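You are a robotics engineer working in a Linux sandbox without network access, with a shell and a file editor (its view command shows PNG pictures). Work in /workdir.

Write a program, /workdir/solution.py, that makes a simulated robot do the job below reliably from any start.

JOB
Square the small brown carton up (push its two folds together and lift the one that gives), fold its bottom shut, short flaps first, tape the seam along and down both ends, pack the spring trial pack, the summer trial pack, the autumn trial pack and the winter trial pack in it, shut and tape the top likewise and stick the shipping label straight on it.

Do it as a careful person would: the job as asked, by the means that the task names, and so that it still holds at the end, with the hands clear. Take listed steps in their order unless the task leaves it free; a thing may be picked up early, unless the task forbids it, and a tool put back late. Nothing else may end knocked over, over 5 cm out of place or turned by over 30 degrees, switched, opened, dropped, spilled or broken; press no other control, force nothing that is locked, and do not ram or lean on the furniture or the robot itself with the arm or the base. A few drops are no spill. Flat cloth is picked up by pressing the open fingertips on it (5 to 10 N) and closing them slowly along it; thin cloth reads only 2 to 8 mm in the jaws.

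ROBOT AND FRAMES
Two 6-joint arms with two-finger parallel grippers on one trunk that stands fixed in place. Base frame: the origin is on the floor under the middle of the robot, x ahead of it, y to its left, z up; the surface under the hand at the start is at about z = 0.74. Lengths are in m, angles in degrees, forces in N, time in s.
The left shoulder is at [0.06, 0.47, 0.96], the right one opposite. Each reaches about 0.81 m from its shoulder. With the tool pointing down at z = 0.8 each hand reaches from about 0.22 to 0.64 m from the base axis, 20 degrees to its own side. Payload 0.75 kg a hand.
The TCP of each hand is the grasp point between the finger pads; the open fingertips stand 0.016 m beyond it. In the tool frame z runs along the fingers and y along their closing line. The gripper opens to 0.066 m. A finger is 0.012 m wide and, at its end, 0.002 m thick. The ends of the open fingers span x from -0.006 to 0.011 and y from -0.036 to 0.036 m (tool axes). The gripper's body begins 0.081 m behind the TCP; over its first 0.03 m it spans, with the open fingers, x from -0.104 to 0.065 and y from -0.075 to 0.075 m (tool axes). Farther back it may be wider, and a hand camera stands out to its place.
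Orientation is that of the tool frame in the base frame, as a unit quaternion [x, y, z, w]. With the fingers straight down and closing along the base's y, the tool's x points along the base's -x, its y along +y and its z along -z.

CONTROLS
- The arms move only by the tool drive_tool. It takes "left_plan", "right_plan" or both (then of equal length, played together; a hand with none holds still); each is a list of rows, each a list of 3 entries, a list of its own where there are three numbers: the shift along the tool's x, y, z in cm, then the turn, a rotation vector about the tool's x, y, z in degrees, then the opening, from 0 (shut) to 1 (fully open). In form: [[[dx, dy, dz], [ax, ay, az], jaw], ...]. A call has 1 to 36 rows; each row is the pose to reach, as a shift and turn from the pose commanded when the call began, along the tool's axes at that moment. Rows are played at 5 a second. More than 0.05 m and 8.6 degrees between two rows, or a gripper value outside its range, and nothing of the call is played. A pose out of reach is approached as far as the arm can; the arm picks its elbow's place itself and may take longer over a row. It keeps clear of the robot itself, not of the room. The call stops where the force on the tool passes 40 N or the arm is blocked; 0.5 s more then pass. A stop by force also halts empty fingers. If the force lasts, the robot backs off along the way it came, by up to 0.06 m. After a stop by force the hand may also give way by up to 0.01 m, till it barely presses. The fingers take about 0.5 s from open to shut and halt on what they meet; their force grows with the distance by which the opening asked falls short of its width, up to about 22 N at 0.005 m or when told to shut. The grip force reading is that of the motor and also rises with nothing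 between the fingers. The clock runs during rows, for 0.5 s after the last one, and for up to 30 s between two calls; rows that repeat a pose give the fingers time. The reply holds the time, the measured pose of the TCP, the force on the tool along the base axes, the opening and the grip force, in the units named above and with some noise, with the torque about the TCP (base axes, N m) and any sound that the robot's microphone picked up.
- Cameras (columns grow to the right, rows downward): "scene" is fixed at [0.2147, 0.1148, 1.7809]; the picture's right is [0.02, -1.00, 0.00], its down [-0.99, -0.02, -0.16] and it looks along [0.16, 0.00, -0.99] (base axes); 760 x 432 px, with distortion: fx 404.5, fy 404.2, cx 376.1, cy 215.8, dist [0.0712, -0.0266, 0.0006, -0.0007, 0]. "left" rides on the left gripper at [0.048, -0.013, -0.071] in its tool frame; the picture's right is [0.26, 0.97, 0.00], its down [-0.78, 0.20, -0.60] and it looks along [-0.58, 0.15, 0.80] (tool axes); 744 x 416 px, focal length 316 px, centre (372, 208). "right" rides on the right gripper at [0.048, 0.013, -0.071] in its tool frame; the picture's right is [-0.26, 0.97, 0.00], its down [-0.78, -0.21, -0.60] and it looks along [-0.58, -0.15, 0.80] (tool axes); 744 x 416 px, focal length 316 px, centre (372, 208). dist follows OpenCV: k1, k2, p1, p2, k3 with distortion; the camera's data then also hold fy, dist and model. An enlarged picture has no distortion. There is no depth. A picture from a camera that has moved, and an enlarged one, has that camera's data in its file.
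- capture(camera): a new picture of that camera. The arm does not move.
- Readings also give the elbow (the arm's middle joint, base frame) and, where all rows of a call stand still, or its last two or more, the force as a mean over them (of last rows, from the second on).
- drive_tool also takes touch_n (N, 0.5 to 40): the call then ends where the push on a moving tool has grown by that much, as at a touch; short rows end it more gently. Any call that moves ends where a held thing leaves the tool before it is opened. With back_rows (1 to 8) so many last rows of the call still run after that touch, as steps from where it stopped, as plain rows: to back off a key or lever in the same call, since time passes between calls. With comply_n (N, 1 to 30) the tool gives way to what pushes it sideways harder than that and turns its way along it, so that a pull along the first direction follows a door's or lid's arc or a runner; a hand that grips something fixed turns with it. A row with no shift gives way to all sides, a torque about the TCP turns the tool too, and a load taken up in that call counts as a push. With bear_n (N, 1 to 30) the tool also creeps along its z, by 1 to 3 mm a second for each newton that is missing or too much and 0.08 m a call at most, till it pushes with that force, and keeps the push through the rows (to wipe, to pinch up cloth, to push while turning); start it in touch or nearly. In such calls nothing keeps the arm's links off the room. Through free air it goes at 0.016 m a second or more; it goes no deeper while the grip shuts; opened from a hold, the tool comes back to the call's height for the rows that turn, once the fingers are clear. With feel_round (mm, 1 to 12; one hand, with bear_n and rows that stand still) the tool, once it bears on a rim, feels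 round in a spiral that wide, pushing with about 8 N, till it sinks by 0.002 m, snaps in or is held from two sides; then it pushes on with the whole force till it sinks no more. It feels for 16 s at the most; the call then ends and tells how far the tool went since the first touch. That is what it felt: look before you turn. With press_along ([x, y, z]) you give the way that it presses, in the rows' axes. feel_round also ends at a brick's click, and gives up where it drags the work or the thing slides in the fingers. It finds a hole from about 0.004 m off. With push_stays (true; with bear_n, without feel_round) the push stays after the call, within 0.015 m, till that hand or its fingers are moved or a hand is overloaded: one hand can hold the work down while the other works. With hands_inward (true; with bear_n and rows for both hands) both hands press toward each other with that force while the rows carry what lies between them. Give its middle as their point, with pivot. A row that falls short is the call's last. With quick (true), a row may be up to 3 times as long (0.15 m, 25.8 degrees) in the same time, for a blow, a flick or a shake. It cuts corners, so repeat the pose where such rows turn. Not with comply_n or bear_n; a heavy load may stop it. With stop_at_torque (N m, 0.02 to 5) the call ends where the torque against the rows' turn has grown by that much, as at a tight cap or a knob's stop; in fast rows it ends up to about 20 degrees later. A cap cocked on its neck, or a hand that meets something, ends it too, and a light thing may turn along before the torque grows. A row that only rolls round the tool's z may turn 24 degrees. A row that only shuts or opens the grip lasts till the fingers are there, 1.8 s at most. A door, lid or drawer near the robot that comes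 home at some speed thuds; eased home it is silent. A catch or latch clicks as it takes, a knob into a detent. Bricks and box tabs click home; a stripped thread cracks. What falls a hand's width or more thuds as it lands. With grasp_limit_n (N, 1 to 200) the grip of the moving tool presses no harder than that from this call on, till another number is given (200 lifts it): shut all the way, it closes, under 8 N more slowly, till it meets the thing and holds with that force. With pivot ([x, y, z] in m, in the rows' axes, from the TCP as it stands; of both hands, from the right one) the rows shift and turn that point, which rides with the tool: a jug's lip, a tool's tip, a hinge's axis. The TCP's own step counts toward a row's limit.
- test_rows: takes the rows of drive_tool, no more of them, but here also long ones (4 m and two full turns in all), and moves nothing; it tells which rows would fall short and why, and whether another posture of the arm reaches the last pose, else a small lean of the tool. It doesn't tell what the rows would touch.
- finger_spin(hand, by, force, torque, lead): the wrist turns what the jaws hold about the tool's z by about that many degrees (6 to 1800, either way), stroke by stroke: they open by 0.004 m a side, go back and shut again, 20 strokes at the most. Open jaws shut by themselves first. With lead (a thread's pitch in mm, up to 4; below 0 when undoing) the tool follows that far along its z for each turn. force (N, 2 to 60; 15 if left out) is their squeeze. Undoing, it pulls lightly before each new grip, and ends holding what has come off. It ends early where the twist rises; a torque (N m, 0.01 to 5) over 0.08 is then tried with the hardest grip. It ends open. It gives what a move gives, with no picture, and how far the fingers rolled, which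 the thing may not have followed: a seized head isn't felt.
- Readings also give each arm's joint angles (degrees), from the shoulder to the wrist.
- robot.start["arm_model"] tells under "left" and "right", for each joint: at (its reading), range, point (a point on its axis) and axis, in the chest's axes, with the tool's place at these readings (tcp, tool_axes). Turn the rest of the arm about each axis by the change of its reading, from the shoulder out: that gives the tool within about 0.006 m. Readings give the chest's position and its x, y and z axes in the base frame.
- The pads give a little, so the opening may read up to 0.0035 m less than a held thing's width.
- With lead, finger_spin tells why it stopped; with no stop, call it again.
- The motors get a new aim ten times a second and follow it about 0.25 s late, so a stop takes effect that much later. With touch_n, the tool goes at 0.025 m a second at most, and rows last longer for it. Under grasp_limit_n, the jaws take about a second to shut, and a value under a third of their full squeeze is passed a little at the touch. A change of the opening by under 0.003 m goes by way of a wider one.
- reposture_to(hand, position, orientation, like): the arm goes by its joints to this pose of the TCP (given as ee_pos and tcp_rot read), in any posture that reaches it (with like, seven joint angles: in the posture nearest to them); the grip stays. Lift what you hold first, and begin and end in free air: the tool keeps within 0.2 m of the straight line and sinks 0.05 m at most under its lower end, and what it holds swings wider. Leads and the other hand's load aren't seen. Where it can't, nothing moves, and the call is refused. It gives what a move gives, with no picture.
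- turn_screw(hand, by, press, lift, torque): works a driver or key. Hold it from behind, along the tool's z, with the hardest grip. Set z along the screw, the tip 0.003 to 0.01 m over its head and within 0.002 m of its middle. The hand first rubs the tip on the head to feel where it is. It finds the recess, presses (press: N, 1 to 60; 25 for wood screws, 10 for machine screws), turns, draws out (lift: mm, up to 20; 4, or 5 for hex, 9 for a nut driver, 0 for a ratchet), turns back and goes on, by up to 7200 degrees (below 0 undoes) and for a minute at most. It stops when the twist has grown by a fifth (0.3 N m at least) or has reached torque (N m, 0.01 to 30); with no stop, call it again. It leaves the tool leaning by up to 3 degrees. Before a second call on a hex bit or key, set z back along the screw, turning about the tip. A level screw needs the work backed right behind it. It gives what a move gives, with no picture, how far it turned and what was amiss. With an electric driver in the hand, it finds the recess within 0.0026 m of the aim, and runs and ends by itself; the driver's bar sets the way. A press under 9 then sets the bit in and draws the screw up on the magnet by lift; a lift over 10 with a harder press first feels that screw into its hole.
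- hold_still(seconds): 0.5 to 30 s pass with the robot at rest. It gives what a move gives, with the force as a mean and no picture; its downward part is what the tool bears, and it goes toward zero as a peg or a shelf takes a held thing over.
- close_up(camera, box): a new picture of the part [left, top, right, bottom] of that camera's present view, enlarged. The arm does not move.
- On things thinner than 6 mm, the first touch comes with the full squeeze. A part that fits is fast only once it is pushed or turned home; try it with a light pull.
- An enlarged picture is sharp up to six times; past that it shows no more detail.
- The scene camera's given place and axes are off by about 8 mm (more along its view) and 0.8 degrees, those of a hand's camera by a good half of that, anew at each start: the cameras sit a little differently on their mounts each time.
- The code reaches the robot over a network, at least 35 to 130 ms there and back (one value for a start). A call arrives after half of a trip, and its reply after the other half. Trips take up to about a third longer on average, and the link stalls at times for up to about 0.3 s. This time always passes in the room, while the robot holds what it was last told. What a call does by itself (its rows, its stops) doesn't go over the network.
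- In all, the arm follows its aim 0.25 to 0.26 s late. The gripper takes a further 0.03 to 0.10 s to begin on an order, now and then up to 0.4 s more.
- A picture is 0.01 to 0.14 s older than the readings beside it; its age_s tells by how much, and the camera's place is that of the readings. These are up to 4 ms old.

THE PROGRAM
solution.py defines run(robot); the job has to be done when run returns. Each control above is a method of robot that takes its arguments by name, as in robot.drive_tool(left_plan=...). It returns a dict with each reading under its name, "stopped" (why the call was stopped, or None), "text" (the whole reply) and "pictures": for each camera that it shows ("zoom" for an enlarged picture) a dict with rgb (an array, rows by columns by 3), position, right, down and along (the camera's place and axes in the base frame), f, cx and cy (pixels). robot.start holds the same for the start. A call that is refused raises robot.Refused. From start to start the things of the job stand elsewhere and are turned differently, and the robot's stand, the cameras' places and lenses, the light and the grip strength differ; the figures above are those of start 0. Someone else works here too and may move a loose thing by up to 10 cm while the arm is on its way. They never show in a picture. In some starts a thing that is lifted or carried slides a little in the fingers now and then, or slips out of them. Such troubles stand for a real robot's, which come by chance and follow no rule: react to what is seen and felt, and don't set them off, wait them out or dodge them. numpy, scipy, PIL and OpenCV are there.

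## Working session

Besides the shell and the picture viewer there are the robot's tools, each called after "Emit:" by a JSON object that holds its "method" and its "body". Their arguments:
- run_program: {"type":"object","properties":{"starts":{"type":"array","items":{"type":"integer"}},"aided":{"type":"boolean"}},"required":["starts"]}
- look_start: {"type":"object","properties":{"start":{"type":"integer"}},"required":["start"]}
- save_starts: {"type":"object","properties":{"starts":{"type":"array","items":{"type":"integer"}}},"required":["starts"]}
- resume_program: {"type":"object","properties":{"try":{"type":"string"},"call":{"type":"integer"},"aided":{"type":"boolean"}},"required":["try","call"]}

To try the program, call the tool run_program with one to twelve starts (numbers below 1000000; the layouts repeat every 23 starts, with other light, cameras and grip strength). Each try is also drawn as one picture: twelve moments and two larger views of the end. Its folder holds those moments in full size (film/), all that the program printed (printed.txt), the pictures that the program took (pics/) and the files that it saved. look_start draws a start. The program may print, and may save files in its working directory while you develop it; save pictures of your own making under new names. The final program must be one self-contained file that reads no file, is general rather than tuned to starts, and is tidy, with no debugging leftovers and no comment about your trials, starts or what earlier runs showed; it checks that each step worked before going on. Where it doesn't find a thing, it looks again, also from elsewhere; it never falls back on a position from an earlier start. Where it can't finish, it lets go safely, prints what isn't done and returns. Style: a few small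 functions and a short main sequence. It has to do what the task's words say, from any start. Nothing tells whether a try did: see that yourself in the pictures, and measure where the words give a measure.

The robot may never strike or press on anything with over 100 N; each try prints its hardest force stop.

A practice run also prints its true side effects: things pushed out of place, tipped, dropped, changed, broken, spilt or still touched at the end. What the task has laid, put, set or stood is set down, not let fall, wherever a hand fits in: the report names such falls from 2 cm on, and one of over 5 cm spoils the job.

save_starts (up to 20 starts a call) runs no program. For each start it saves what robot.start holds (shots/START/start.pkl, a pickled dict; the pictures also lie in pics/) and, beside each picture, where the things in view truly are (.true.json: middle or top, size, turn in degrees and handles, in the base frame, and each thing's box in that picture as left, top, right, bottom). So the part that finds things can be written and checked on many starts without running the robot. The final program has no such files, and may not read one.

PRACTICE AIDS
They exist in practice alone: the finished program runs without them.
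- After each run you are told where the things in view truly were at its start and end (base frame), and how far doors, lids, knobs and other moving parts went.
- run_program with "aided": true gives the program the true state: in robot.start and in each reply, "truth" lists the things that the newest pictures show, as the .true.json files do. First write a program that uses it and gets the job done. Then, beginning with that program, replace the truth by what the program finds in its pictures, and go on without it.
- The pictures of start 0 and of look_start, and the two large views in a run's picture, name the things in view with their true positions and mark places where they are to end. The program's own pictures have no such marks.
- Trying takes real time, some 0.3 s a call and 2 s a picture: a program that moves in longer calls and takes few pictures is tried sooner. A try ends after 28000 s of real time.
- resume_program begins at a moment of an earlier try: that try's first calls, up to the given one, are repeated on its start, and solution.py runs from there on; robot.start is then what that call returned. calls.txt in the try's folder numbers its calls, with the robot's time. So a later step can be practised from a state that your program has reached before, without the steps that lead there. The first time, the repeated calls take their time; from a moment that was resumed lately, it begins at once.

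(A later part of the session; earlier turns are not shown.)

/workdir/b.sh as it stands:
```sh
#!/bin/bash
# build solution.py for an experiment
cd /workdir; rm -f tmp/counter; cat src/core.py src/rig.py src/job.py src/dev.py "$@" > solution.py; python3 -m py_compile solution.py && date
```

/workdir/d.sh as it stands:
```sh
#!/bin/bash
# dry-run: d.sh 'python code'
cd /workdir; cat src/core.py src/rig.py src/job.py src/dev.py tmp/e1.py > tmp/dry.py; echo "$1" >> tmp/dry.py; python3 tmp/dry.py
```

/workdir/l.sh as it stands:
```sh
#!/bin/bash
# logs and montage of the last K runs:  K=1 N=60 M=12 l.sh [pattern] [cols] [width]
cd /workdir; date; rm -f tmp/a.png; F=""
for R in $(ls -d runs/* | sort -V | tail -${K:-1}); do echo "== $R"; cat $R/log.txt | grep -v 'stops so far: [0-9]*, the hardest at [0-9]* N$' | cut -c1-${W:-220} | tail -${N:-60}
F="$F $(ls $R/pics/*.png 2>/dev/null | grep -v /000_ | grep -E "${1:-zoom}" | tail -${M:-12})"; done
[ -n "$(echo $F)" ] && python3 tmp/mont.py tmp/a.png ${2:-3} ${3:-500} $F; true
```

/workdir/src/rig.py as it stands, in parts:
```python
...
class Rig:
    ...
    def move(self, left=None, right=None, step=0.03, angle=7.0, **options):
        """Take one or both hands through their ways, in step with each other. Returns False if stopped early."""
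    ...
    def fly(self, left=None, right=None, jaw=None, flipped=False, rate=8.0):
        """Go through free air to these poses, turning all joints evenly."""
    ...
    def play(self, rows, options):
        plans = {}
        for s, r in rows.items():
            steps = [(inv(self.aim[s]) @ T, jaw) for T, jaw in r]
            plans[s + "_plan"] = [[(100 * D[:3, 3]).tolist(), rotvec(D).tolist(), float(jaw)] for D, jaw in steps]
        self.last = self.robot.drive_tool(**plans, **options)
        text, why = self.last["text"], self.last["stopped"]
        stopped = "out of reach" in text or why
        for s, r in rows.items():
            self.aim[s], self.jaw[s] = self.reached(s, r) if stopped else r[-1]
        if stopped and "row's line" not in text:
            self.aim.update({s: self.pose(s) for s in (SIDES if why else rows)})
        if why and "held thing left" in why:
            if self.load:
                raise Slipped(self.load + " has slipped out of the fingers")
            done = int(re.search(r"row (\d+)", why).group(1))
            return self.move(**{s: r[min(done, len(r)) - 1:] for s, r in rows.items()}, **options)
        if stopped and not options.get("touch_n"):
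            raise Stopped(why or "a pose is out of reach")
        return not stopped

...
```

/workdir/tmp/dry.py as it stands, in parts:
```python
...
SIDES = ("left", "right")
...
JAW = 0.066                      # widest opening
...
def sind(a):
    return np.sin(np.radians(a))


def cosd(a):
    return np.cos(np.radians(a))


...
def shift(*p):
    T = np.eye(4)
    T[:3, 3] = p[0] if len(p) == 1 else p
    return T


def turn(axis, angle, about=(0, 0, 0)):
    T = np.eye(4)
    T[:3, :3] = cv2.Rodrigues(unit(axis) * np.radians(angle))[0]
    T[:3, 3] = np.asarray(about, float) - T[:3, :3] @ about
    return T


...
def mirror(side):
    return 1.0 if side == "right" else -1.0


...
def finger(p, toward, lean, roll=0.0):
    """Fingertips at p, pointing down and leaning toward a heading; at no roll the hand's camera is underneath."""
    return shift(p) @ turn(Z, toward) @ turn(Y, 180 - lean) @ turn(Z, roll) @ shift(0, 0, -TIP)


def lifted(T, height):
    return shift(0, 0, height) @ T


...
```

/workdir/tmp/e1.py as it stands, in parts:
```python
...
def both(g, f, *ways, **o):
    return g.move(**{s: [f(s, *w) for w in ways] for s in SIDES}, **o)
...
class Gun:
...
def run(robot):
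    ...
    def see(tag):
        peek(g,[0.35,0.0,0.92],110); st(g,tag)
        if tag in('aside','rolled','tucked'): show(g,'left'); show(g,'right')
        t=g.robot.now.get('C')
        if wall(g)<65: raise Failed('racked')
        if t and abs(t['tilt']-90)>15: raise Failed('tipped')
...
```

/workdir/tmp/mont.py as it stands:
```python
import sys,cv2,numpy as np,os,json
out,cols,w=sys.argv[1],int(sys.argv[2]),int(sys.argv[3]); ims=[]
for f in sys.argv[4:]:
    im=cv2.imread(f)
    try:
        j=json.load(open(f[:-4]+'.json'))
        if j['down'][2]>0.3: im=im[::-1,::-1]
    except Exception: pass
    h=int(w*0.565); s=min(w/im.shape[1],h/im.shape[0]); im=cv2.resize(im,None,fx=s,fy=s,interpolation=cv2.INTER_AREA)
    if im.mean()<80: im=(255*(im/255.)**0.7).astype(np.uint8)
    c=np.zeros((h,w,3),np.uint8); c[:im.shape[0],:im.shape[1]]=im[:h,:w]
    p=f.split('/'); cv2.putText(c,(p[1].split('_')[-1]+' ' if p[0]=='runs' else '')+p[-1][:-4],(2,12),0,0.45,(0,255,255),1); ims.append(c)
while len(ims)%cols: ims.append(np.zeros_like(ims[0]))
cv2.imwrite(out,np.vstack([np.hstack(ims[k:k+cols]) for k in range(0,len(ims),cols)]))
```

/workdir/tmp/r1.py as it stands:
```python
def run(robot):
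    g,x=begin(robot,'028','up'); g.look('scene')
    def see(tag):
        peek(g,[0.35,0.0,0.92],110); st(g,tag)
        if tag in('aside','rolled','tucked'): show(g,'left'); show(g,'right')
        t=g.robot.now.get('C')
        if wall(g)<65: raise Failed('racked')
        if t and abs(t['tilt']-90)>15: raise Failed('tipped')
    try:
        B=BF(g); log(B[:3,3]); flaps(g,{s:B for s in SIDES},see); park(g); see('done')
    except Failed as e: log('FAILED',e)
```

```bash
cd /workdir; ./l.sh zoom 4 400
```

```text
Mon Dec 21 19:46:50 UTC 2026
== runs/059_start11
resumed at 66 clock 112.8 113.0
[ 0.344 -0.01   0.917]
ready #70 bbf=0.0 bw=90.8 fbf=1.2 lbf=-1.4 ltf=0.3 lw=89.2 rbf=-0.3 rtf=-0.0 rw=89.2 | ([0.267, -0.013, 0.866], -88.0, 90) | F [ 0.3 -0.9  2.3] [0.6 0.3 1.5]
short #72 bbf=0.0 bw=92.6 fbf=-0.3 ftf=-0.9 lbf=103.3 ltf=0.3 lw=87.4 rbf=92.5 rw=87.4 | ([0.271, -0.007, 0.866], -89.0, 90) | F [0.1 0.1 5.5] [0.6 0.7 5. ]
aside #74 bbf=0.0 bw=92.6 fbf=-0.3 ftf=-1.8 lbf=112.2 ltf=0.3 lw=87.4 rbf=94.7 rw=87.4 | ([0.272, -0.007, 0.866], -89.0, 90) | F [-1.5  2.5  9.1] [-2.2 -9.1 18.1]
 l #74 t125 p [0.3698 0.0658 0.9159] e [ 4. -4. 14.] [-1.5 -2.3 -0.4] F [-1.5  2.5  9.1] M [0.13, -0.06, -0.1] w 0.0002 q [  38.   20.  111.   85.   39. -118.]
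 r #74 t125 p [ 0.2754 -0.0862  0.9224] e [ 5.  8. 21.] [ 2.7 -1.9 -0.1] F [-2.2 -9.1 18.1] M [0.03, -0.05, 0.01] w 0.0097 q [ 47.   7. 126.  80.  33.  68.]
rolled #76 bbf=0.0 bw=92.6 fbf=19.7 lbf=112.1 ltf=0.3 lw=87.4 rbf=96.9 rtf=-0.0 rw=87.4 | ([0.27, -0.007, 0.866], -89.0, 90) | F [-2.4  1.   8.9] [-4.1  1.   9.8]
 l #76 t127 p [0.3687 0.0636 0.9153] e [ 2. -6. 13.] [-1.7 -2.4 -0.6] F [-2.4  1.   8.9] M [0.24, -0.21, 0.03] w 0.0002 q [  39.   20.  111.   86.   39. -119.]
 r #76 t127 p [ 0.2791 -0.0848  0.9247] e [-1.  9. 13.] [ 2.3 -2.7  0.6] F [-4.1  1.   9.8] M [-0.47, -1.0, -0.75] w 0.0111 q [ 39.  16. 114.  70.  58.  94.]
  #77 drive_tool: stopped in row 3 (right hand): the held thing left the tool; the commanded pose is now the | 
tucked #79 bbf=0.0 btf=5.4 bw=92.6 fbf=46.5 lbf=110.5 ltf=0.3 lw=87.4 rbf=86.9 rw=87.4 | ([0.271, -0.016, 0.869], -86.0, 90) | F [ 0.4 -2.4  3.3] [-3.1 -1.9 19.6]
 l #79 t135 p [0.3666 0.0585 0.9201] e [-3. -5.  5.] [-0.7 -0.4 -0.8] F [ 0.4 -2.4  3.3] M [0.06, -0.07, 0.03] w 0.0002 q [  39.   20.  111.   86.   39. -119.]
 r #79 t135 p [ 0.2928 -0.0904  0.93  ] e [ 0.  3. 15.] [ 1.5 -2.9  0.5] F [-3.1 -1.9 19.6] M [-2.21, -2.13, -0.18] w 0.0029 q [ 34.  26. 104.  70.  78. 110.]
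behind #81 bbf=1.2 bw=92.6 fbf=50.5 ftf=-2.5 lbf=88.7 lw=87.4 rbf=86.9 rtf=-0.0 rw=87.4 | ([0.274, -0.016, 0.871], -87.0, 90) | F [ 4.4 -3.   3.4] [-3.2 -2.9 18.5]
far #83 bbf=36.8 bw=92.6 fbf=50.9 ftf=3.9 lbf=88.7 lw=87.4 rbf=95.0 rtf=-0.0 rw=87.4 | ([0.263, -0.015, 0.868], -85.0, 90) | F [11.  -0.3 16.4] [-7.6 -4.6 24. ]
  #86 drive_tool: stopped in row 3 (right hand): the arm was blocked; the commanded pose is now the measured | 
FAILED stopped in row 3 (right hand): the arm was blocked; the commanded pose is now the measured one
```

View /workdir/tmp/a.png

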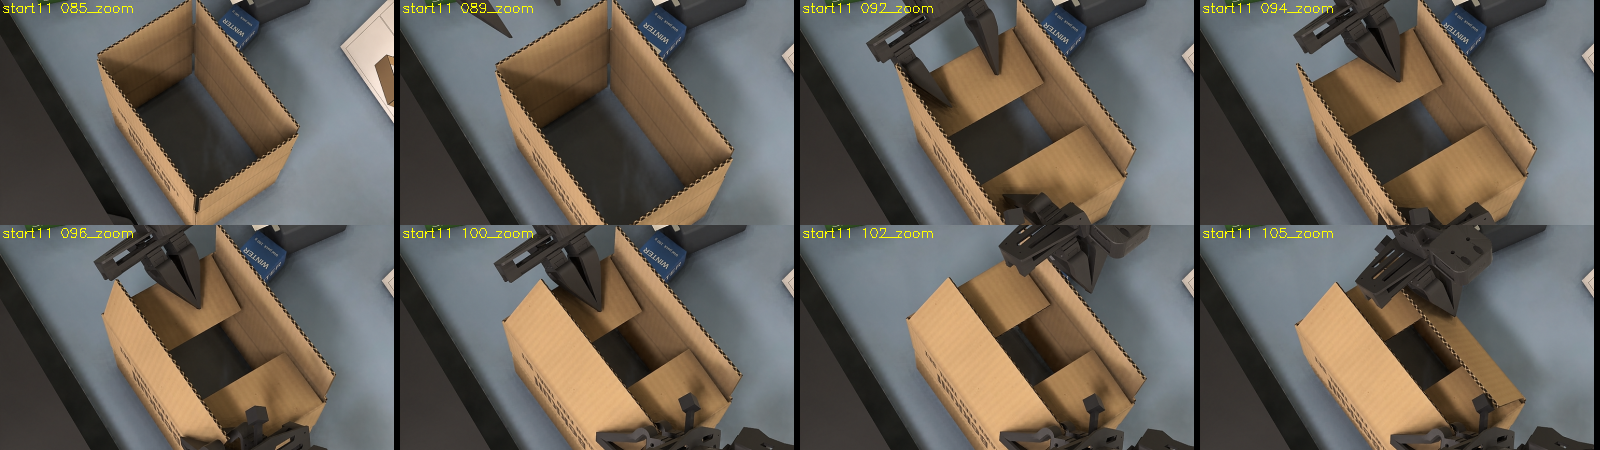

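```bash
cd /workdir; python3 - <<'E'
s=open('src/rig.py').read()
s=s.replace('''        stopped = "out of reach" in text or why
''','''        stopped, before = "out of reach" in text or why, dict(self.aim)
''')
s=s.replace('''            return self.move(**{s: r[min(done, len(r)) - 1:] for s, r in rows.items()}, **options)
''','''            return self.move(**{s: rows[s][done - 1:] or rows[s][-1:] if s in rows else before[s] for s in SIDES}, **options)
''')
open('src/rig.py','w').write(s)
E
cat > tmp/flaps.py <<'E'
def flaps(g,Bs,see,far=0):
    def arc(a,r,lift=0.004): return -r*sind(a)+lift*cosd(a), r*cosd(a)+lift*sind(a)
    def astride(u,z,a=0,jaw=1.0): return Bs['right']@shift(0,-0.0768,z)@turn(X,-a)@finger([u,0,0.0003*a],180,48,180),jaw
    def holder(u,z,jaw=1.0): return Bs['left']@finger([-u,0.025-jaw*JAW/2,z],0,55),jaw
    def short(s,a,up=0,out=0):
        du,z=arc(a,0.042)
        return (holder if s=='left' else astride)(0.1118+du+out,z-0.005+up)
    def pin(z,v=-0.042): return Bs['left']@finger([-0.035,v,z],0,30),0.0
    def sweep(a,up=0):
        dv,z=arc(a,0.048)
        return Bs['right']@finger([0.05,0.0768+dv,z+up],180,35),0.0
    g.fly(**{s:short(s,0,0.09,0.035)[0] for s in SIDES},jaw=1.0)
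    both(g,short,(0,0.01,0.025)); see('ready')
    both(g,short,(0,0.008),(25,0.005),(50,),(75,-0.002),(90,-0.010),step=0.008); see('short')
    g.move([holder(0.07,-0.011,j) for j in (0.8,0.6,0.4,0.2,0,0)]+[holder(0.066,-0.024,0)],[astride(0.07,-0.013,0,j) for j in (0.85,0.7,0.55,0.4,0.25,0.16)]+[astride(0.07,-0.02,0,0.16)],step=0.008); see('aside')
    g.move(None,[astride(0.07,-0.02,32,0.16)],step=0.008,angle=5); see('rolled')
    g.move(None,[astride(0.074,-0.01,57,0.16),0.05],step=0.008,angle=5); see('tucked')
    g.move([holder(0.085,0.02,0),holder(0.085,0.07,0),pin(0.07),pin(0.018)],None,step=0.015); see('pinned')
    g.move(None,[astride(0.074,-0.004,55,0.2),(astride(0.074,-0.004,55)[0]@shift(0,0,-0.06),0.3)],step=0.01); see('out')
    g.move([pin(-0.016,-0.036)],[lifted(g.aim['right'],0.04)],step=0.008); g.fly(None,sweep(far-25,0.08)[0],jaw=0.0)
    g.move(None,[sweep(far-25,0.012)],step=0.015); see('behind')
    g.move(None,[sweep(a,d) for a,d in ((far,0.005),(far/2+25,0),(50,0),(70,-0.004),(90,-0.018))]+[None]*3,step=0.008); see('far')
    g.move([pin(0.02),pin(0.11)],[sweep(60,0.01),sweep(45,0.08)],step=0.015)
def off(B,*e): return B@shift(*(np.array(e[:3])/1000))@turn(Z,e[3])
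E
cat tmp/tape.py tmp/flaps.py tmp/r1.py > tmp/e1.py; ./d.sh "
for z in (0.917,0.845):
    g=dry(); B=place(0.34,0,-90,z); flaps(g,{s:B for s in SIDES},print)" | grep -E 'm(-|[0-9] |1[0-9] )|f[2-9][0-9]|LIM'; ./b.sh tmp/e1.py
```

```text
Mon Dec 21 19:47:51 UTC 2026
```

Emit:
{"method": "resume_program", "body": {"try": "028_start11", "call": 66, "aided": true}}

```text
start 11: the program ran to its end; ended at 151 s after 22 calls; force stops 0; side effects: trial carton is still touched; trial carton front bottom is still touched; trial carton right is still touched; trial carton back bottom is still touched; picture: runs/060_start11/film.png
truly, at the start (base frame, m): small brown carton middle [0.387, -0.12, 0.742], turned -88.0 degrees; spring trial pack middle [0.31, 0.357, 0.76], turned -109.0 degrees; small brown carton inside top [0.343, -0.122, 0.818], turned -88.0 degrees; summer trial pack middle [0.29, 0.193, 0.76], turned 73.0 degrees; autumn trial pack middle [0.442, 0.344, 0.76], turned 149.0 degrees; winter trial pack middle [0.438, 0.142, 0.76], turned 128.0 degrees; shipping label middle [0.575, 0.172, 0.815], turned -97.0 degrees; small brown carton left wall middle [0.386, -0.085, 0.748], turned to 2.0 degrees (shut 90.0, open 0.0); small brown carton left bottom flap middle [0.301, -0.088, 0.748], turned to 0.0 degrees (shut 90.0, open 0.0); small brown carton front bottom flap middle [0.298, -0.123, 0.742], turned to 0.0 degrees (shut 90.0, open 0.0); small brown carton left top flap middle [0.471, -0.083, 0.748], turned to 0.0 degrees (shut 90.0, open 0.0); small brown carton front top flap middle [0.476, -0.118, 0.742], turned to 0.0 degrees (shut 90.0, open 0.0); small brown carton back wall middle [0.392, -0.27, 0.751], turned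 to 178.0 degrees (shut 90.0, open 0.0); small brown carton back bottom flap middle [0.303, -0.273, 0.751], turned to 0.0 degrees (shut 90.0, open 0.0); small brown carton back top flap middle [0.48, -0.267, 0.751], turned to 0.0 degrees (shut 90.0, open 0.0); label feeder middle [0.601, 0.168, 0.777], turned -97.0 degrees
truly, at the end (base frame, m): small brown carton middle [0.507, 0.027, 1.023], turned -83.0 degrees; spring trial pack middle [0.31, 0.357, 0.76], turned -109.0 degrees; summer trial pack middle [0.571, 0.409, 0.76], turned 91.0 degrees; autumn trial pack middle [0.442, 0.344, 0.76], turned 149.0 degrees; winter trial pack middle [0.495, 0.117, 0.76], turned 107.0 degrees; shipping label middle [0.575, 0.172, 0.815], turned -97.0 degrees; small brown carton front bottom flap middle [0.46, -0.001, 0.962], turned to -47.3 degrees (shut 90.0, open 0.0); small brown carton right bottom flap middle [0.416, -0.054, 1.077], turned to 52.5 degrees (shut 90.0, open 0.0); small brown carton right wall middle [0.477, -0.062, 1.122], turned to 88.6 degrees (shut 90.0, open 0.0); small brown carton right top flap middle [0.546, -0.038, 1.165], turned to 0.0 degrees (shut 90.0, open 0.0); small brown carton front top flap middle [0.579, 0.053, 1.067], turned to -1.0 degrees (shut 90.0, open 0.0); small brown carton back bottom flap middle [0.346, 0.032, 1.104], turned to -5.1 degrees (shut 90.0, open 0.0); small brown carton back wall middle [0.42, 0.057, 1.146], turned to 91.4 degrees (shut 90.0, open 0.0); small brown carton left wall middle [0.45, 0.147, 1.047], turned to 88.6 degrees (shut 90.0, open 0.0); small brown carton back top flap middle [0.493, 0.082, 1.19], turned to 1.0 degrees (shut 90.0, open 0.0); small brown carton left top flap middle [0.519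, 0.171, 1.09], turned to 0.3 degrees (shut 90.0, open 0.0)
truly, parts that move: small brown carton left wall turns from 90 (shut) to 0 (open) degrees: 2 at the start, 2 to 89.2 on the way, 88.6 at the end; small brown carton left bottom flap turns from 90 (shut) to 0 (open) degrees: 0 at the start, -1.4 to 113 on the way, 64.3 at the end; small brown carton front bottom flap turns from 90 (shut) to 0 (open) degrees: 0 at the start, -47.3 to 49.9 on the way, -47.3 at the end; small brown carton left top flap turns from 90 (shut) to 0 (open) degrees: 0 at the start, 0 to 0.3 on the way, 0.3 at the end; small brown carton front top flap turns from 90 (shut) to 0 (open) degrees: 0 at the start, -1.6 to 0 on the way, -1 at the end; small brown carton back wall turns from 90 (shut) to 0 (open) degrees: 178 at the start, 90.8 to 178 on the way, 91.4 at the end; small brown carton back bottom flap turns from 90 (shut) to 0 (open) degrees: 0 at the start, -5.1 to 0 on the way, -5.1 at the end; small brown carton back top flap turns from 90 (shut) to 0 (open) degrees: 0 at the start, 0 to 5.7 on the way, 1 at the end
```

```bash
cd /workdir; ./l.sh zoom 4 400
```

```text
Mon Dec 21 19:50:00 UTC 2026
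== runs/060_start11
resumed at 66 clock 112.8 113.0
[ 0.344 -0.01   0.917]
ready #70 bbf=0.0 bw=90.8 fbf=1.2 lbf=-1.4 ltf=0.3 lw=89.2 rbf=-0.3 rtf=-0.0 rw=89.2 | ([0.267, -0.013, 0.866], -88.0, 90) | F [ 0.3 -0.9  2.3] [0.6 0.3 1.5]
short #72 bbf=-0.1 bw=92.6 fbf=-0.4 ftf=-1.0 lbf=102.5 ltf=0.3 lw=87.4 rbf=91.9 rw=87.4 | ([0.271, -0.006, 0.866], -89.0, 90) | F [ 0.5 -0.2  5.5] [0.6 0.6 5.1]
aside #74 bbf=-0.1 btf=3.7 bw=92.6 fbf=-0.4 lbf=112.2 ltf=0.3 lw=87.4 rbf=92.0 rw=87.4 | ([0.271, -0.006, 0.866], -89.0, 90) | F [-3.   2.2 10. ] [-0.3 -3.7 13.1]
 l #74 t125 p [0.3696 0.0655 0.9158] e [ 3. -4. 14.] [-1.6 -2.3 -0.5] F [-3.   2.2 10. ] M [0.26, -0.18, 0.1] w 0.0002 q [  38.   20.  111.   85.   39. -118.]
 r #74 t125 p [ 0.2736 -0.0866  0.9243] e [ 3.  8. 17.] [ 2.6 -1.9  0.2] F [-0.3 -3.7 13.1] M [0.03, -0.06, 0.02] w 0.0101 q [ 47.   6. 126.  79.  33.  69.]
rolled #76 bbf=-0.1 bw=92.6 fbf=21.2 lbf=112.1 ltf=0.3 lw=87.4 rbf=95.4 rtf=-0.0 rw=87.4 | ([0.271, -0.008, 0.866], -88.0, 90) | F [-3.2  1.9  9. ] [-3.4  1.4  8. ]
 l #76 t127 p [0.3694 0.0644 0.9156] e [ 3. -6. 13.] [-1.7 -2.3 -0.7] F [-3.2  1.9  9. ] M [0.21, -0.2, 0.1] w 0.0002 q [  38.   20.  111.   85.   39. -119.]
 r #76 t127 p [ 0.2808 -0.0853  0.9258] e [-0.  9. 12.] [ 2.3 -2.5  0.7] F [-3.4  1.4  8. ] M [-0.25, -0.86, -0.71] w 0.0113 q [ 39.  17. 113.  69.  60.  96.]
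tucked #78 bbf=-0.1 btf=5.7 bw=92.6 fbf=44.7 lbf=113.0 ltf=0.3 lw=87.4 rbf=84.9 rw=87.4 | ([0.273, -0.017, 0.872], -85.0, 92) | F [-2.8 -0.5 10.5] [ 0.7  2.  13.9]
 l #78 t129 p [0.367  0.0607 0.9168] e [ 1. -9. 15.] [-1.9 -2.6 -1.2] F [-2.8 -0.5 10.5] M [0.41, -0.16, 0.07] w 0.0002 q [  39.   20.  111.   85.   39. -119.]
 r #78 t129 p [ 0.2979 -0.0916  0.9343] e [ 4.  6. 12.] [ 2.3 -4.7  0.6] F [ 0.7  2.  13.9] M [-2.94, -2.91, -0.14] w 0.0037 q [ 34.  27. 102.  70.  79. 110.]
  #79 drive_tool: stopped in row 6 (right hand): the held thing left the tool; the commanded pose is now the | 
pinned #81 bbf=-0.3 bw=92.5 fbf=49.9 ftf=-1.6 lbf=88.7 lw=87.5 rbf=84.9 rtf=-0.0 rw=87.5 | ([0.272, -0.02, 0.867], -86.0, 90) | F [-4.  -0.4  8. ] [1.6 5.  6.3]
out #83 bbf=-0.3 bw=91.3 fbf=34.0 lbf=87.0 ltf=0.3 lw=88.7 rbf=83.3 rtf=-0.0 rw=88.7 | ([0.302, -0.06, 0.872], -84.0, 92) | F [-1.   0.1  1.7] [-0.4  0.6 -2.1]
  #86 drive_tool:  | the left wrist leant on something, up to 9 N
  #87 drive_tool:  | the left wrist leant on something, up to 26 N
behind #88 bbf=-5.1 bw=91.4 fbf=-47.3 ftf=-1.0 lbf=64.3 lw=88.6 rbf=52.5 rtf=0.0 rw=88.6 | ([0.507, 0.027, 1.023], -83.0, 37) | F [-1.1  2.  -1.4] [ 6.7 -7.9 13.9]
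FAILED tipped
```

View /workdir/tmp/a.png

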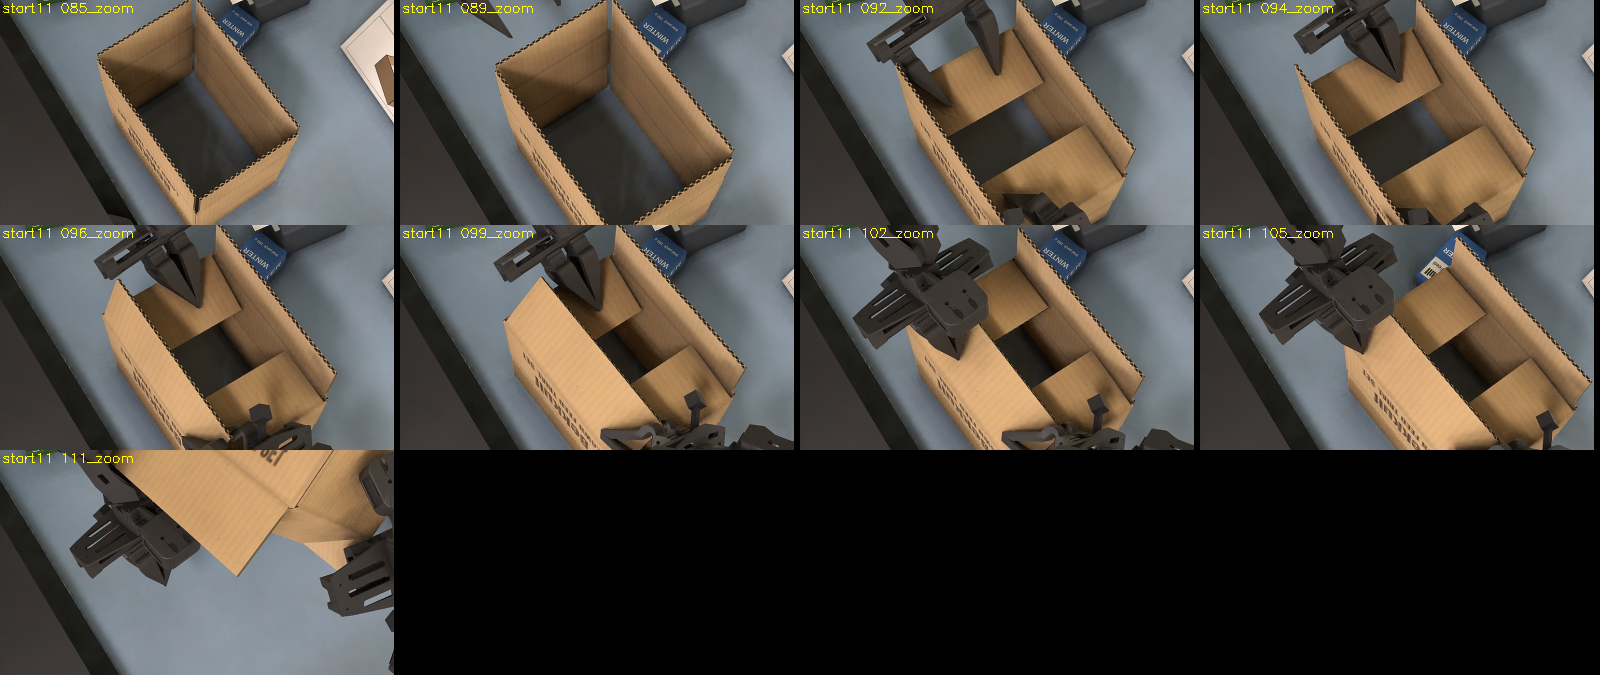

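```bash
cd /workdir; cat > tmp/flaps.py <<'E'
def flaps(g,Bs,see,far=0):
    def arc(a,r,lift=0.004): return -r*sind(a)+lift*cosd(a), r*cosd(a)+lift*sind(a)
    def astride(u,z,a=0,jaw=1.0,r=0,lean=48): return Bs['right']@shift(0,-0.0768,z)@turn(X,-a)@finger([u,0,r],180,lean,180),jaw
    def holder(u,z,jaw=1.0): return Bs['left']@finger([-u,0.03-jaw*JAW/2,z],0,55),jaw
    def short(s,a,up=0,out=0):
        du,z=arc(a,0.042)
        return (holder if s=='left' else astride)(0.1118+du+out,z-0.005+up)
    def sweep(s,a,up=0):
        dv,z=arc(a,0.048); m=mirror(s)
        return Bs[s]@finger([m*0.035,-m*(0.0768+dv),z+up],90+90*m,35),0.0
    g.fly(**{s:short(s,0,0.09,0.035)[0] for s in SIDES},jaw=1.0)
    both(g,short,(0,0.01,0.025)); see('ready')
    both(g,short,(0,0.008),(25,0.005),(50,),(75,-0.002),(90,-0.010),step=0.008); see('short')
    g.move([holder(0.07,-0.011,j) for j in (0.8,0.6,0.4,0.2,0,0)]+[holder(0.066,-0.026,0)],[astride(0.07,-0.013,0,j) for j in (0.85,0.7,0.55,0.4,0.25,0.16)]+[astride(0.072,-0.017,0,0.16)],step=0.008); see('aside')
    g.move(None,[astride(0.072,-0.018,30,0.16,0.008),astride(0.074,-0.008,42,0.16,0.014)],step=0.008,angle=5); see('rolled')
    g.move(None,[astride(0.078,-0.002,54,0.16,0.032,54)],step=0.008,angle=5); see('slid')
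    g.move(None,[astride(0.082,0,80,0.1,0.04,62)],step=0.008,angle=5); see('tucked')
    g.move(None,[astride(0.09,0,60,0.4,0.045,62),astride(0.145,0,50,0.4,0.05,62),astride(0.14,0.06,25,0.4,0.05,50)],step=0.012); see('out')
    g.move(None,[sweep('right',15,0.05),sweep('right',10,0.012)],step=0.015); see('before')
    g.move(None,[sweep('right',a,d) for a,d in ((35,0),(55,-0.002),(72,-0.005),(90,-0.02))],step=0.008); see('near')
    g.move([holder(0.085,0.02,0),holder(0.10,0.09,0),sweep('left',far-25,0.07),sweep('left',far-25,0.012)],step=0.015); see('behind')
    g.move([sweep('left',a,d) for a,d in ((far,0.005),(far/2+25,0),(50,0),(70,-0.004),(90,-0.02))]+[None]*3,step=0.008); see('far')
    g.move(**{s:[sweep(s,60,0.01),sweep(s,45,0.08)] for s in SIDES},step=0.015)
def off(B,*e): return B@shift(*(np.array(e[:3])/1000))@turn(Z,e[3])
E
sed -i "s/if tag in('aside','rolled','tucked'): show(g,'left'); show/if tag in('slid','rolled','tucked'): show/; s/        if wall(g)<65/        if t and t['centre'][0]>0.3: raise Failed('slid')\n        if wall(g)<65/" tmp/r1.py; cat tmp/tape.py tmp/flaps.py tmp/r1.py > tmp/e1.py; ./d.sh "
for z in (0.917,0.845):
    g=dry(); B=place(0.34,0,-90,z); flaps(g,{s:B for s in SIDES},print)" | grep -E 'm(-|[0-9] |1[0-9] )|f[2-9][0-9]|LIM'; ./b.sh tmp/e1.py
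```

```text
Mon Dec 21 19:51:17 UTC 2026
```

Emit:
{"method": "resume_program", "body": {"try": "028_start11", "call": 66, "aided": true}}

```text
start 11: the program ran to its end; ended at 147 s after 21 calls; force stops 0; side effects: trial carton left bottom is still touched; trial carton front bottom is still touched; picture: runs/061_start11/film.png
truly, at the start (base frame, m): small brown carton middle [0.387, -0.12, 0.742], turned -88.0 degrees; spring trial pack middle [0.31, 0.357, 0.76], turned -109.0 degrees; small brown carton inside top [0.343, -0.122, 0.818], turned -88.0 degrees; summer trial pack middle [0.29, 0.193, 0.76], turned 73.0 degrees; autumn trial pack middle [0.442, 0.344, 0.76], turned 149.0 degrees; winter trial pack middle [0.438, 0.142, 0.76], turned 128.0 degrees; shipping label middle [0.575, 0.172, 0.815], turned -97.0 degrees; small brown carton left wall middle [0.386, -0.085, 0.748], turned to 2.0 degrees (shut 90.0, open 0.0); small brown carton left bottom flap middle [0.301, -0.088, 0.748], turned to 0.0 degrees (shut 90.0, open 0.0); small brown carton front bottom flap middle [0.298, -0.123, 0.742], turned to 0.0 degrees (shut 90.0, open 0.0); small brown carton left top flap middle [0.471, -0.083, 0.748], turned to 0.0 degrees (shut 90.0, open 0.0); small brown carton front top flap middle [0.476, -0.118, 0.742], turned to 0.0 degrees (shut 90.0, open 0.0); small brown carton back wall middle [0.392, -0.27, 0.751], turned to 178.0 degrees (shut 90.0, open 0.0); small brown carton back bottom flap middle [0.303, -0.273, 0.751], turned to 0.0 degrees (shut 90.0, open 0.0); small brown carton back top flap middle [0.48, -0.267, 0.751], turned to 0.0 degrees (shut 90.0, open 0.0); label feeder middle [0.601, 0.168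, 0.777], turned -97.0 degrees
truly, at the end (base frame, m): small brown carton middle [0.31, -0.032, 0.866], turned -67.0 degrees; spring trial pack middle [0.31, 0.357, 0.76], turned -109.0 degrees; small brown carton inside top [0.381, -0.002, 0.911], turned -67.0 degrees; summer trial pack middle [0.571, 0.409, 0.76], turned 91.0 degrees; autumn trial pack middle [0.442, 0.344, 0.76], turned 149.0 degrees; winter trial pack middle [0.495, 0.117, 0.76], turned 107.0 degrees; shipping label middle [0.575, 0.172, 0.815], turned -97.0 degrees; small brown carton front bottom flap middle [0.322, -0.027, 0.953], turned to 18.8 degrees (shut 90.0, open 0.0); small brown carton left bottom flap middle [0.351, 0.065, 0.897], turned to 114.0 degrees (shut 90.0, open 0.0); small brown carton left wall middle [0.339, 0.097, 0.866], turned to 87.2 degrees (shut 90.0, open 0.0); small brown carton back bottom flap middle [0.456, 0.022, 0.954], turned to -1.4 degrees (shut 90.0, open 0.0); small brown carton back wall middle [0.454, 0.021, 0.866], turned to 92.8 degrees (shut 90.0, open 0.0); small brown carton right bottom flap middle [0.414, -0.074, 0.923], turned to 73.7 degrees (shut 90.0, open 0.0); small brown carton right wall middle [0.426, -0.109, 0.866], turned to 87.2 degrees (shut 90.0, open 0.0); small brown carton front top flap middle [0.308, -0.034, 0.777], turned to -4.2 degrees (shut 90.0, open 0.0); small brown carton back top flap middle [0.448, 0.019, 0.777], turned to 9.4 degrees (shut 90.0, open 0.0)
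truly, parts that move: small brown carton left wall turns from 90 (shut) to 0 (open) degrees: 2 at the start, 2 to 89.2 on the way, 87.2 at the end; small brown carton left bottom flap turns from 90 (shut) to 0 (open) degrees: 0 at the start, -1.4 to 114 on the way, 114 at the end; small brown carton front bottom flap turns from 90 (shut) to 0 (open) degrees: 0 at the start, -0.6 to 46.9 on the way, 18.8 at the end; small brown carton left top flap turns from 90 (shut) to 0 (open) degrees: 0 at the start, 0 to 0.3 on the way, 0.3 at the end; small brown carton front top flap turns from 90 (shut) to 0 (open) degrees: 0 at the start, -4.2 to 0 on the way, -4.2 at the end; small brown carton back wall turns from 90 (shut) to 0 (open) degrees: 178 at the start, 90.8 to 178 on the way, 92.8 at the end; small brown carton back bottom flap turns from 90 (shut) to 0 (open) degrees: 0 at the start, -2.6 to 0 on the way, -1.4 at the end; small brown carton back top flap turns from 90 (shut) to 0 (open) degrees: 0 at the start, -3.1 to 9.4 on the way, 9.4 at the end
```

```bash
cd /workdir; ./l.sh zoom 4 400
```

```text
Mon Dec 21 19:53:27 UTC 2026
== runs/061_start11
resumed at 66 clock 112.8 113.0
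[ 0.344 -0.01   0.917]
ready #70 bbf=0.0 bw=90.8 fbf=1.2 lbf=-1.4 ltf=0.3 lw=89.2 rbf=-0.3 rtf=-0.0 rw=89.2 | ([0.267, -0.013, 0.866], -88.0, 90) | F [ 0.2 -0.8  2.3] [0.6 0.3 1.5]
short #72 bbf=-0.2 bw=92.6 fbf=-0.6 ftf=-0.9 lbf=102.4 ltf=0.3 lw=87.4 rbf=92.3 rw=87.4 | ([0.271, -0.006, 0.866], -89.0, 90) | F [ 0.3 -0.1  5.5] [0.6 0.7 5.1]
aside #74 bbf=-0.2 btf=1.4 bw=92.6 fbf=-0.6 lbf=112.0 ltf=0.3 lw=87.4 rbf=91.7 rw=87.4 | ([0.268, -0.006, 0.866], -88.0, 90) | F [-3.1  2.4 11.2] [0.7 0.9 9.3]
rolled #76 bbf=-0.2 btf=-0.4 bw=91.1 fbf=28.4 lbf=112.5 ltf=0.3 lw=88.9 rbf=86.9 rw=88.9 | ([0.271, -0.017, 0.867], -86.0, 90) | F [-2.5  0.2  9.8] [-3.  -0.6  1.3]
 r #76 t128 p [ 0.2854 -0.0933  0.9318] e [-1.  5.  4.] [ 1.4 -2.3  0.7] F [-3.  -0.6  1.3] M [-0.01, -0.48, -0.3] w 0.0117 q [ 36.  20. 109.  68.  69. 103.]
slid #78 bbf=-0.2 btf=-3.1 bw=91.5 fbf=35.5 lbf=113.0 ltf=0.3 lw=88.5 rbf=83.4 rw=88.5 | ([0.273, -0.02, 0.875], -84.0, 93) | F [-0.6 -1.4 10.2] [-4.1  0.4  2.7]
 r #78 t129 p [ 0.2965 -0.0954  0.9414] e [-7.  7.  2.] [ 0.9 -3.   1.9] F [-4.1  0.4  2.7] M [-1.3, -1.26, -0.22] w 0.0118 q [ 33.  24. 107.  74.  77. 107.]
  #79 drive_tool: stopped in row 3 (right hand): the held thing left the tool; the commanded pose is now the | 
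tucked #81 bbf=-2.6 btf=1.3 bw=92.8 fbf=46.9 lbf=112.2 ltf=0.3 lw=87.2 rbf=84.2 rw=87.2 | ([0.272, -0.029, 0.875], -79.0, 93) | F [  5.5 -11.8  11.6] [-3.5 -3.  23.9]
 r #81 t133 p [ 0.3151 -0.1041  0.9446] e [-2.  3. 19.] [ 2.7 -9.7  2. ] F [-3.5 -3.  23.9] M [-5.68, -4.76, 0.06] w 0.0114 q [ 29.  30. 107.  84.  86. 114.]
out #83 bbf=-1.5 btf=5.9 bw=92.8 fbf=19.8 lbf=113.9 ltf=0.3 lw=87.2 rbf=74.5 rw=87.2 | ([0.279, -0.03, 0.867], -77.0, 90) | F [-0.1 -2.9 10.5] [ 1.1 -0.1 -3.1]
before #85 bbf=-1.5 btf=5.9 bw=92.8 fbf=19.4 lbf=114.0 ltf=0.3 lw=87.2 rbf=74.2 rw=87.2 | ([0.279, -0.03, 0.867], -77.0, 90) | F [ 0.  -2.3 10.3] [0.2 0.  1.6]
near #87 bbf=-1.4 bw=92.8 fbf=18.8 ftf=-4.2 lbf=114.0 ltf=0.3 lw=87.2 rbf=73.7 rw=87.2 | ([0.31, -0.032, 0.866], -67.0, 90) | F [ 5.1 -1.5  6.7] [-3.6 -7.5 20. ]
FAILED slid
```

View /workdir/tmp/a.png

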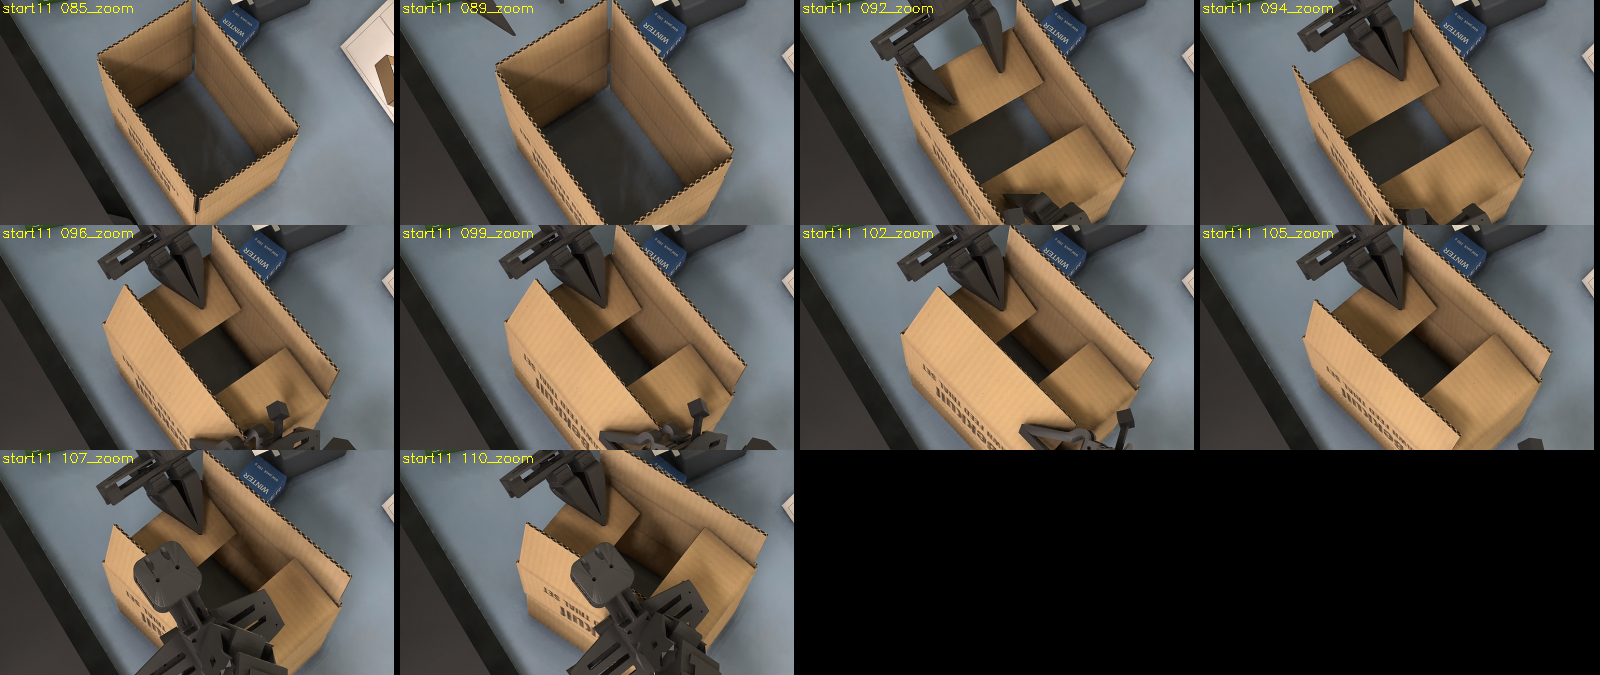

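```bash
cd /workdir; cat > tmp/flaps.py <<'E'
def flaps(g,Bs,see,far=0):
    def arc(a,r,lift=0.004): return -r*sind(a)+lift*cosd(a), r*cosd(a)+lift*sind(a)
    def astride(u,z,a=0,jaw=1.0): return Bs['right']@shift(0,-0.0768,z)@turn(X,-a)@finger([u,0,0.0003*a],180,48,180),jaw
    def holder(u,z,jaw=1.0): return Bs['left']@finger([-u,0.03-jaw*JAW/2,z],0,55),jaw
    def short(s,a,up=0,out=0):
        du,z=arc(a,0.04)
        return (holder if s=='left' else astride)(0.1118+du+out,z-0.005+up)
    def sweep(s,a,up=0):
        dv,z=arc(a,0.048); m=mirror(s)
        return Bs[s]@finger([0.03+0.04*m,-m*(0.0768+dv),z+up],90+90*m,35),0.0
    g.fly(**{s:short(s,0,0.09,0.035)[0] for s in SIDES},jaw=1.0)
    both(g,short,(0,0.01,0.025)); see('ready')
    both(g,short,(0,0.008),(25,0.005),(50,),(75,-0.002),(90,-0.010),step=0.008); see('short')
    g.move([holder(0.07,-0.011,j) for j in (0.8,0.6,0.4,0.2,0,0)]+[holder(0.066,-0.024,0)],[astride(0.073,-0.013,0,j) for j in (0.85,0.7,0.55,0.4,0.25,0.16)]+[astride(0.074,-0.018,0,0.16)],step=0.008); see('aside')
    g.move(None,[astride(0.074,-0.021,32,0.16),astride(0.074,-0.016,53,0.16),0.05],step=0.008,angle=5); see('tucked')
    g.move([holder(0.085,0.02,0),holder(0.10,0.09,0),sweep('left',far-25,0.07),sweep('left',far-25,0.012)],step=0.015); see('behind')
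    g.move([sweep('left',a,d) for a,d in ((far,0.005),(far/2+15,0),(33,0))],step=0.008); see('33')
    g.move([sweep('left',a,d) for a,d in ((50,0),(70,-0.004),(90,-0.02))],[astride(0.074,-0.018,36,0.12),astride(0.074,-0.016,25,0.16),astride(0.074,-0.005,20,0.16)],step=0.008,angle=5); see('far')
    g.move(None,[astride(0.074,0.005,20,0.5),astride(0.14,0.05,20,0.5),astride(0.14,0.06,0,0.5)],step=0.012); see('out')
    g.move(None,[sweep('right',-15,0.06),sweep('right',-5,0.012)],step=0.015); see('before')
    g.move(None,[sweep('right',a,d) for a,d in ((20,0),(45,0),(70,-0.004),(90,-0.02))]+[None]*2,step=0.008); see('near')
    g.move(**{s:[sweep(s,60,0.01),sweep(s,45,0.08)] for s in SIDES},step=0.015)
def off(B,*e): return B@shift(*(np.array(e[:3])/1000))@turn(Z,e[3])
E
cat tmp/tape.py tmp/flaps.py tmp/r1.py > tmp/e1.py; ./d.sh "
for z in (0.917,0.845):
    g=dry(); B=place(0.34,0,-90,z); flaps(g,{s:B for s in SIDES},print)" | grep -E 'm(-|[0-9] |1[0-9] )|f[2-9][0-9]|LIM'; ./b.sh tmp/e1.py
```

```text
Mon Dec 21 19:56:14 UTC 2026
```

Emit:
{"method": "resume_program", "body": {"try": "028_start11", "call": 66, "aided": true}}

```text
start 11: the program ran to its end; ended at 161 s after 25 calls; force stops 0; side effects: none; picture: runs/062_start11/film.png
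truly, at the start (base frame, m): small brown carton middle [0.387, -0.12, 0.742], turned -88.0 degrees; spring trial pack middle [0.31, 0.357, 0.76], turned -109.0 degrees; small brown carton inside top [0.343, -0.122, 0.818], turned -88.0 degrees; summer trial pack middle [0.29, 0.193, 0.76], turned 73.0 degrees; autumn trial pack middle [0.442, 0.344, 0.76], turned 149.0 degrees; winter trial pack middle [0.438, 0.142, 0.76], turned 128.0 degrees; shipping label middle [0.575, 0.172, 0.815], turned -97.0 degrees; small brown carton left wall middle [0.386, -0.085, 0.748], turned to 2.0 degrees (shut 90.0, open 0.0); small brown carton left bottom flap middle [0.301, -0.088, 0.748], turned to 0.0 degrees (shut 90.0, open 0.0); small brown carton front bottom flap middle [0.298, -0.123, 0.742], turned to 0.0 degrees (shut 90.0, open 0.0); small brown carton left top flap middle [0.471, -0.083, 0.748], turned to 0.0 degrees (shut 90.0, open 0.0); small brown carton front top flap middle [0.476, -0.118, 0.742], turned to 0.0 degrees (shut 90.0, open 0.0); small brown carton back wall middle [0.392, -0.27, 0.751], turned to 178.0 degrees (shut 90.0, open 0.0); small brown carton back bottom flap middle [0.303, -0.273, 0.751], turned to 0.0 degrees (shut 90.0, open 0.0); small brown carton back top flap middle [0.48, -0.267, 0.751], turned to 0.0 degrees (shut 90.0, open 0.0); label feeder middle [0.601, 0.168, 0.777], turned -97.0 degrees
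truly, at the end (base frame, m): small brown carton middle [0.24, -0.045, 0.866], turned -71.0 degrees; spring trial pack middle [0.31, 0.357, 0.76], turned -109.0 degrees; small brown carton inside top [0.312, -0.02, 0.911], turned -71.0 degrees; summer trial pack middle [0.571, 0.409, 0.76], turned 91.0 degrees; autumn trial pack middle [0.442, 0.344, 0.76], turned 149.0 degrees; winter trial pack middle [0.495, 0.117, 0.76], turned 107.0 degrees; shipping label middle [0.575, 0.172, 0.815], turned -97.0 degrees; small brown carton right wall middle [0.35, -0.129, 0.866], turned to 87.6 degrees (shut 90.0, open 0.0); red tape gun middle [0.418, -0.505, 0.769], turned 16.0 degrees; small brown carton right bottom flap middle [0.339, -0.092, 0.915], turned to 87.6 degrees (shut 90.0, open 0.0); small brown carton left wall middle [0.277, 0.083, 0.866], turned to 87.6 degrees (shut 90.0, open 0.0); small brown carton left bottom flap middle [0.288, 0.046, 0.914], turned to 88.6 degrees (shut 90.0, open 0.0); small brown carton front bottom flap middle [0.266, -0.036, 0.943], turned to 47.4 degrees (shut 90.0, open 0.0); small brown carton right top flap middle [0.35, -0.129, 0.782], turned to -0.0 degrees (shut 90.0, open 0.0); small brown carton back bottom flap middle [0.377, -0.004, 0.954], turned to 16.1 degrees (shut 90.0, open 0.0)
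truly, parts that move: small brown carton left wall turns from 90 (shut) to 0 (open) degrees: 2 at the start, 2 to 89.2 on the way, 87.6 at the end; small brown carton left bottom flap turns from 90 (shut) to 0 (open) degrees: 0 at the start, -1.4 to 112.4 on the way, 88.6 at the end; small brown carton front bottom flap turns from 90 (shut) to 0 (open) degrees: 0 at the start, -0.8 to 90.3 on the way, 47.4 at the end; small brown carton left top flap turns from 90 (shut) to 0 (open) degrees: 0 at the start, 0 to 0.3 on the way, 0.3 at the end; small brown carton front top flap turns from 90 (shut) to 0 (open) degrees: 0 at the start, -0.3 to 1.9 on the way, 1.9 at the end; small brown carton back wall turns from 90 (shut) to 0 (open) degrees: 178 at the start, 90.8 to 178 on the way, 92.4 at the end; small brown carton back bottom flap turns from 90 (shut) to 0 (open) degrees: 0 at the start, -0.5 to 37.1 on the way, 16.1 at the end; small brown carton back top flap turns from 90 (shut) to 0 (open) degrees: 0 at the start, -4 to 3.7 on the way, 0.5 at the end
```

```bash
cd /workdir; ./l.sh zoom 4 400
```

```text
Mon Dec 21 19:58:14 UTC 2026
== runs/062_start11
resumed at 66 clock 112.8 113.0
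[ 0.344 -0.01   0.917]
ready #70 bbf=0.0 bw=90.8 fbf=1.2 lbf=-1.4 ltf=0.3 lw=89.2 rbf=-0.3 rtf=-0.0 rw=89.2 | ([0.267, -0.013, 0.866], -88.0, 90) | F [ 0.3 -0.9  2.3] [0.6 0.3 1.5]
short #72 bbf=-0.5 bw=92.6 fbf=-0.8 lbf=102.4 ltf=0.3 lw=87.4 rbf=91.9 rtf=-0.0 rw=87.4 | ([0.271, -0.006, 0.866], -89.0, 90) | F [ 0.4 -0.3  5.7] [0.6 0.7 5.3]
aside #74 bbf=-0.5 btf=1.9 bw=92.6 fbf=-0.8 lbf=112.0 ltf=0.3 lw=87.4 rbf=93.1 rw=87.4 | ([0.269, -0.006, 0.866], -89.0, 90) | F [-2.5  2.5 10.1] [ 0.  -1.1 10.4]
tucked #76 bbf=-0.5 btf=3.7 bw=92.6 fbf=42.8 lbf=112.4 ltf=0.3 lw=87.4 rbf=98.2 rw=87.4 | ([0.272, -0.013, 0.87], -86.0, 91) | F [-0.8 -0.4  8.9] [-1.5  0.2 16.4]
 r #76 t129 p [ 0.2918 -0.0912  0.9308] e [ 0.  7. 14.] [ 2.1 -4.3  1.3] F [-1.5  0.2 16.4] M [-2.92, -2.73, -0.11] w 0.0037 q [ 34.  25. 104.  69.  76. 108.]
behind #78 bbf=1.0 bw=92.6 fbf=45.3 ftf=-0.3 lbf=97.1 lw=87.4 rbf=98.2 rtf=-0.0 rw=87.4 | ([0.277, -0.013, 0.87], -88.0, 90) | F [ 1.6 -0.4  2.5] [-1.7 -3.4 11.6]
33 #80 bbf=30.5 bw=92.6 fbf=45.9 ftf=1.9 lbf=96.9 lw=87.4 rbf=98.1 rtf=-0.0 rw=87.4 | ([0.273, -0.012, 0.87], -87.0, 90) | F [ 8.2 -3.7  5. ] [-2.8 -3.8 16.3]
far #82 bbf=37.1 btf=-3.7 bw=92.6 fbf=24.1 lbf=88.1 lw=87.4 rbf=96.3 rtf=-0.0 rw=87.4 | ([0.253, -0.011, 0.865], -85.0, 89) | F [ 8.6 -0.5 15.2] [ 0.2  3.3 -2. ]
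out #84 bbf=32.3 btf=-3.7 bw=92.5 fbf=23.9 lbf=88.0 ltf=0.3 lw=87.5 rbf=88.2 rw=87.5 | ([0.238, -0.026, 0.866], -80.0, 90) | F [ 3.2  0.8 11.3] [ 2.8  1.3 -0.5]
before #86 bbf=32.8 btf=-4.0 bw=92.4 fbf=23.9 lbf=87.9 ltf=0.3 lw=87.6 rbf=88.2 rw=87.6 | ([0.237, -0.027, 0.866], -80.0, 90) | F [ 4.2  0.2 11.7] [1.1 0.5 2.4]
near #88 bbf=33.1 btf=-1.0 bw=92.5 fbf=90.3 lbf=90.0 lw=87.5 rbf=90.0 rtf=-0.0 rw=87.5 | ([0.242, -0.025, 0.866], -80.0, 90) | F [ 7.2 -1.9 10.2] [-6.5 -7.3 20.9]
done #91 bbf=16.1 fbf=47.4 lbf=88.6 ltf=0.3 lw=87.6 rbf=87.6 rtf=-0.0 rw=87.6 | ([0.24, -0.045, 0.866], -71.0, 90) | F [ 3.1 -1.2  0.9] [2.3 0.8 1.7]
```

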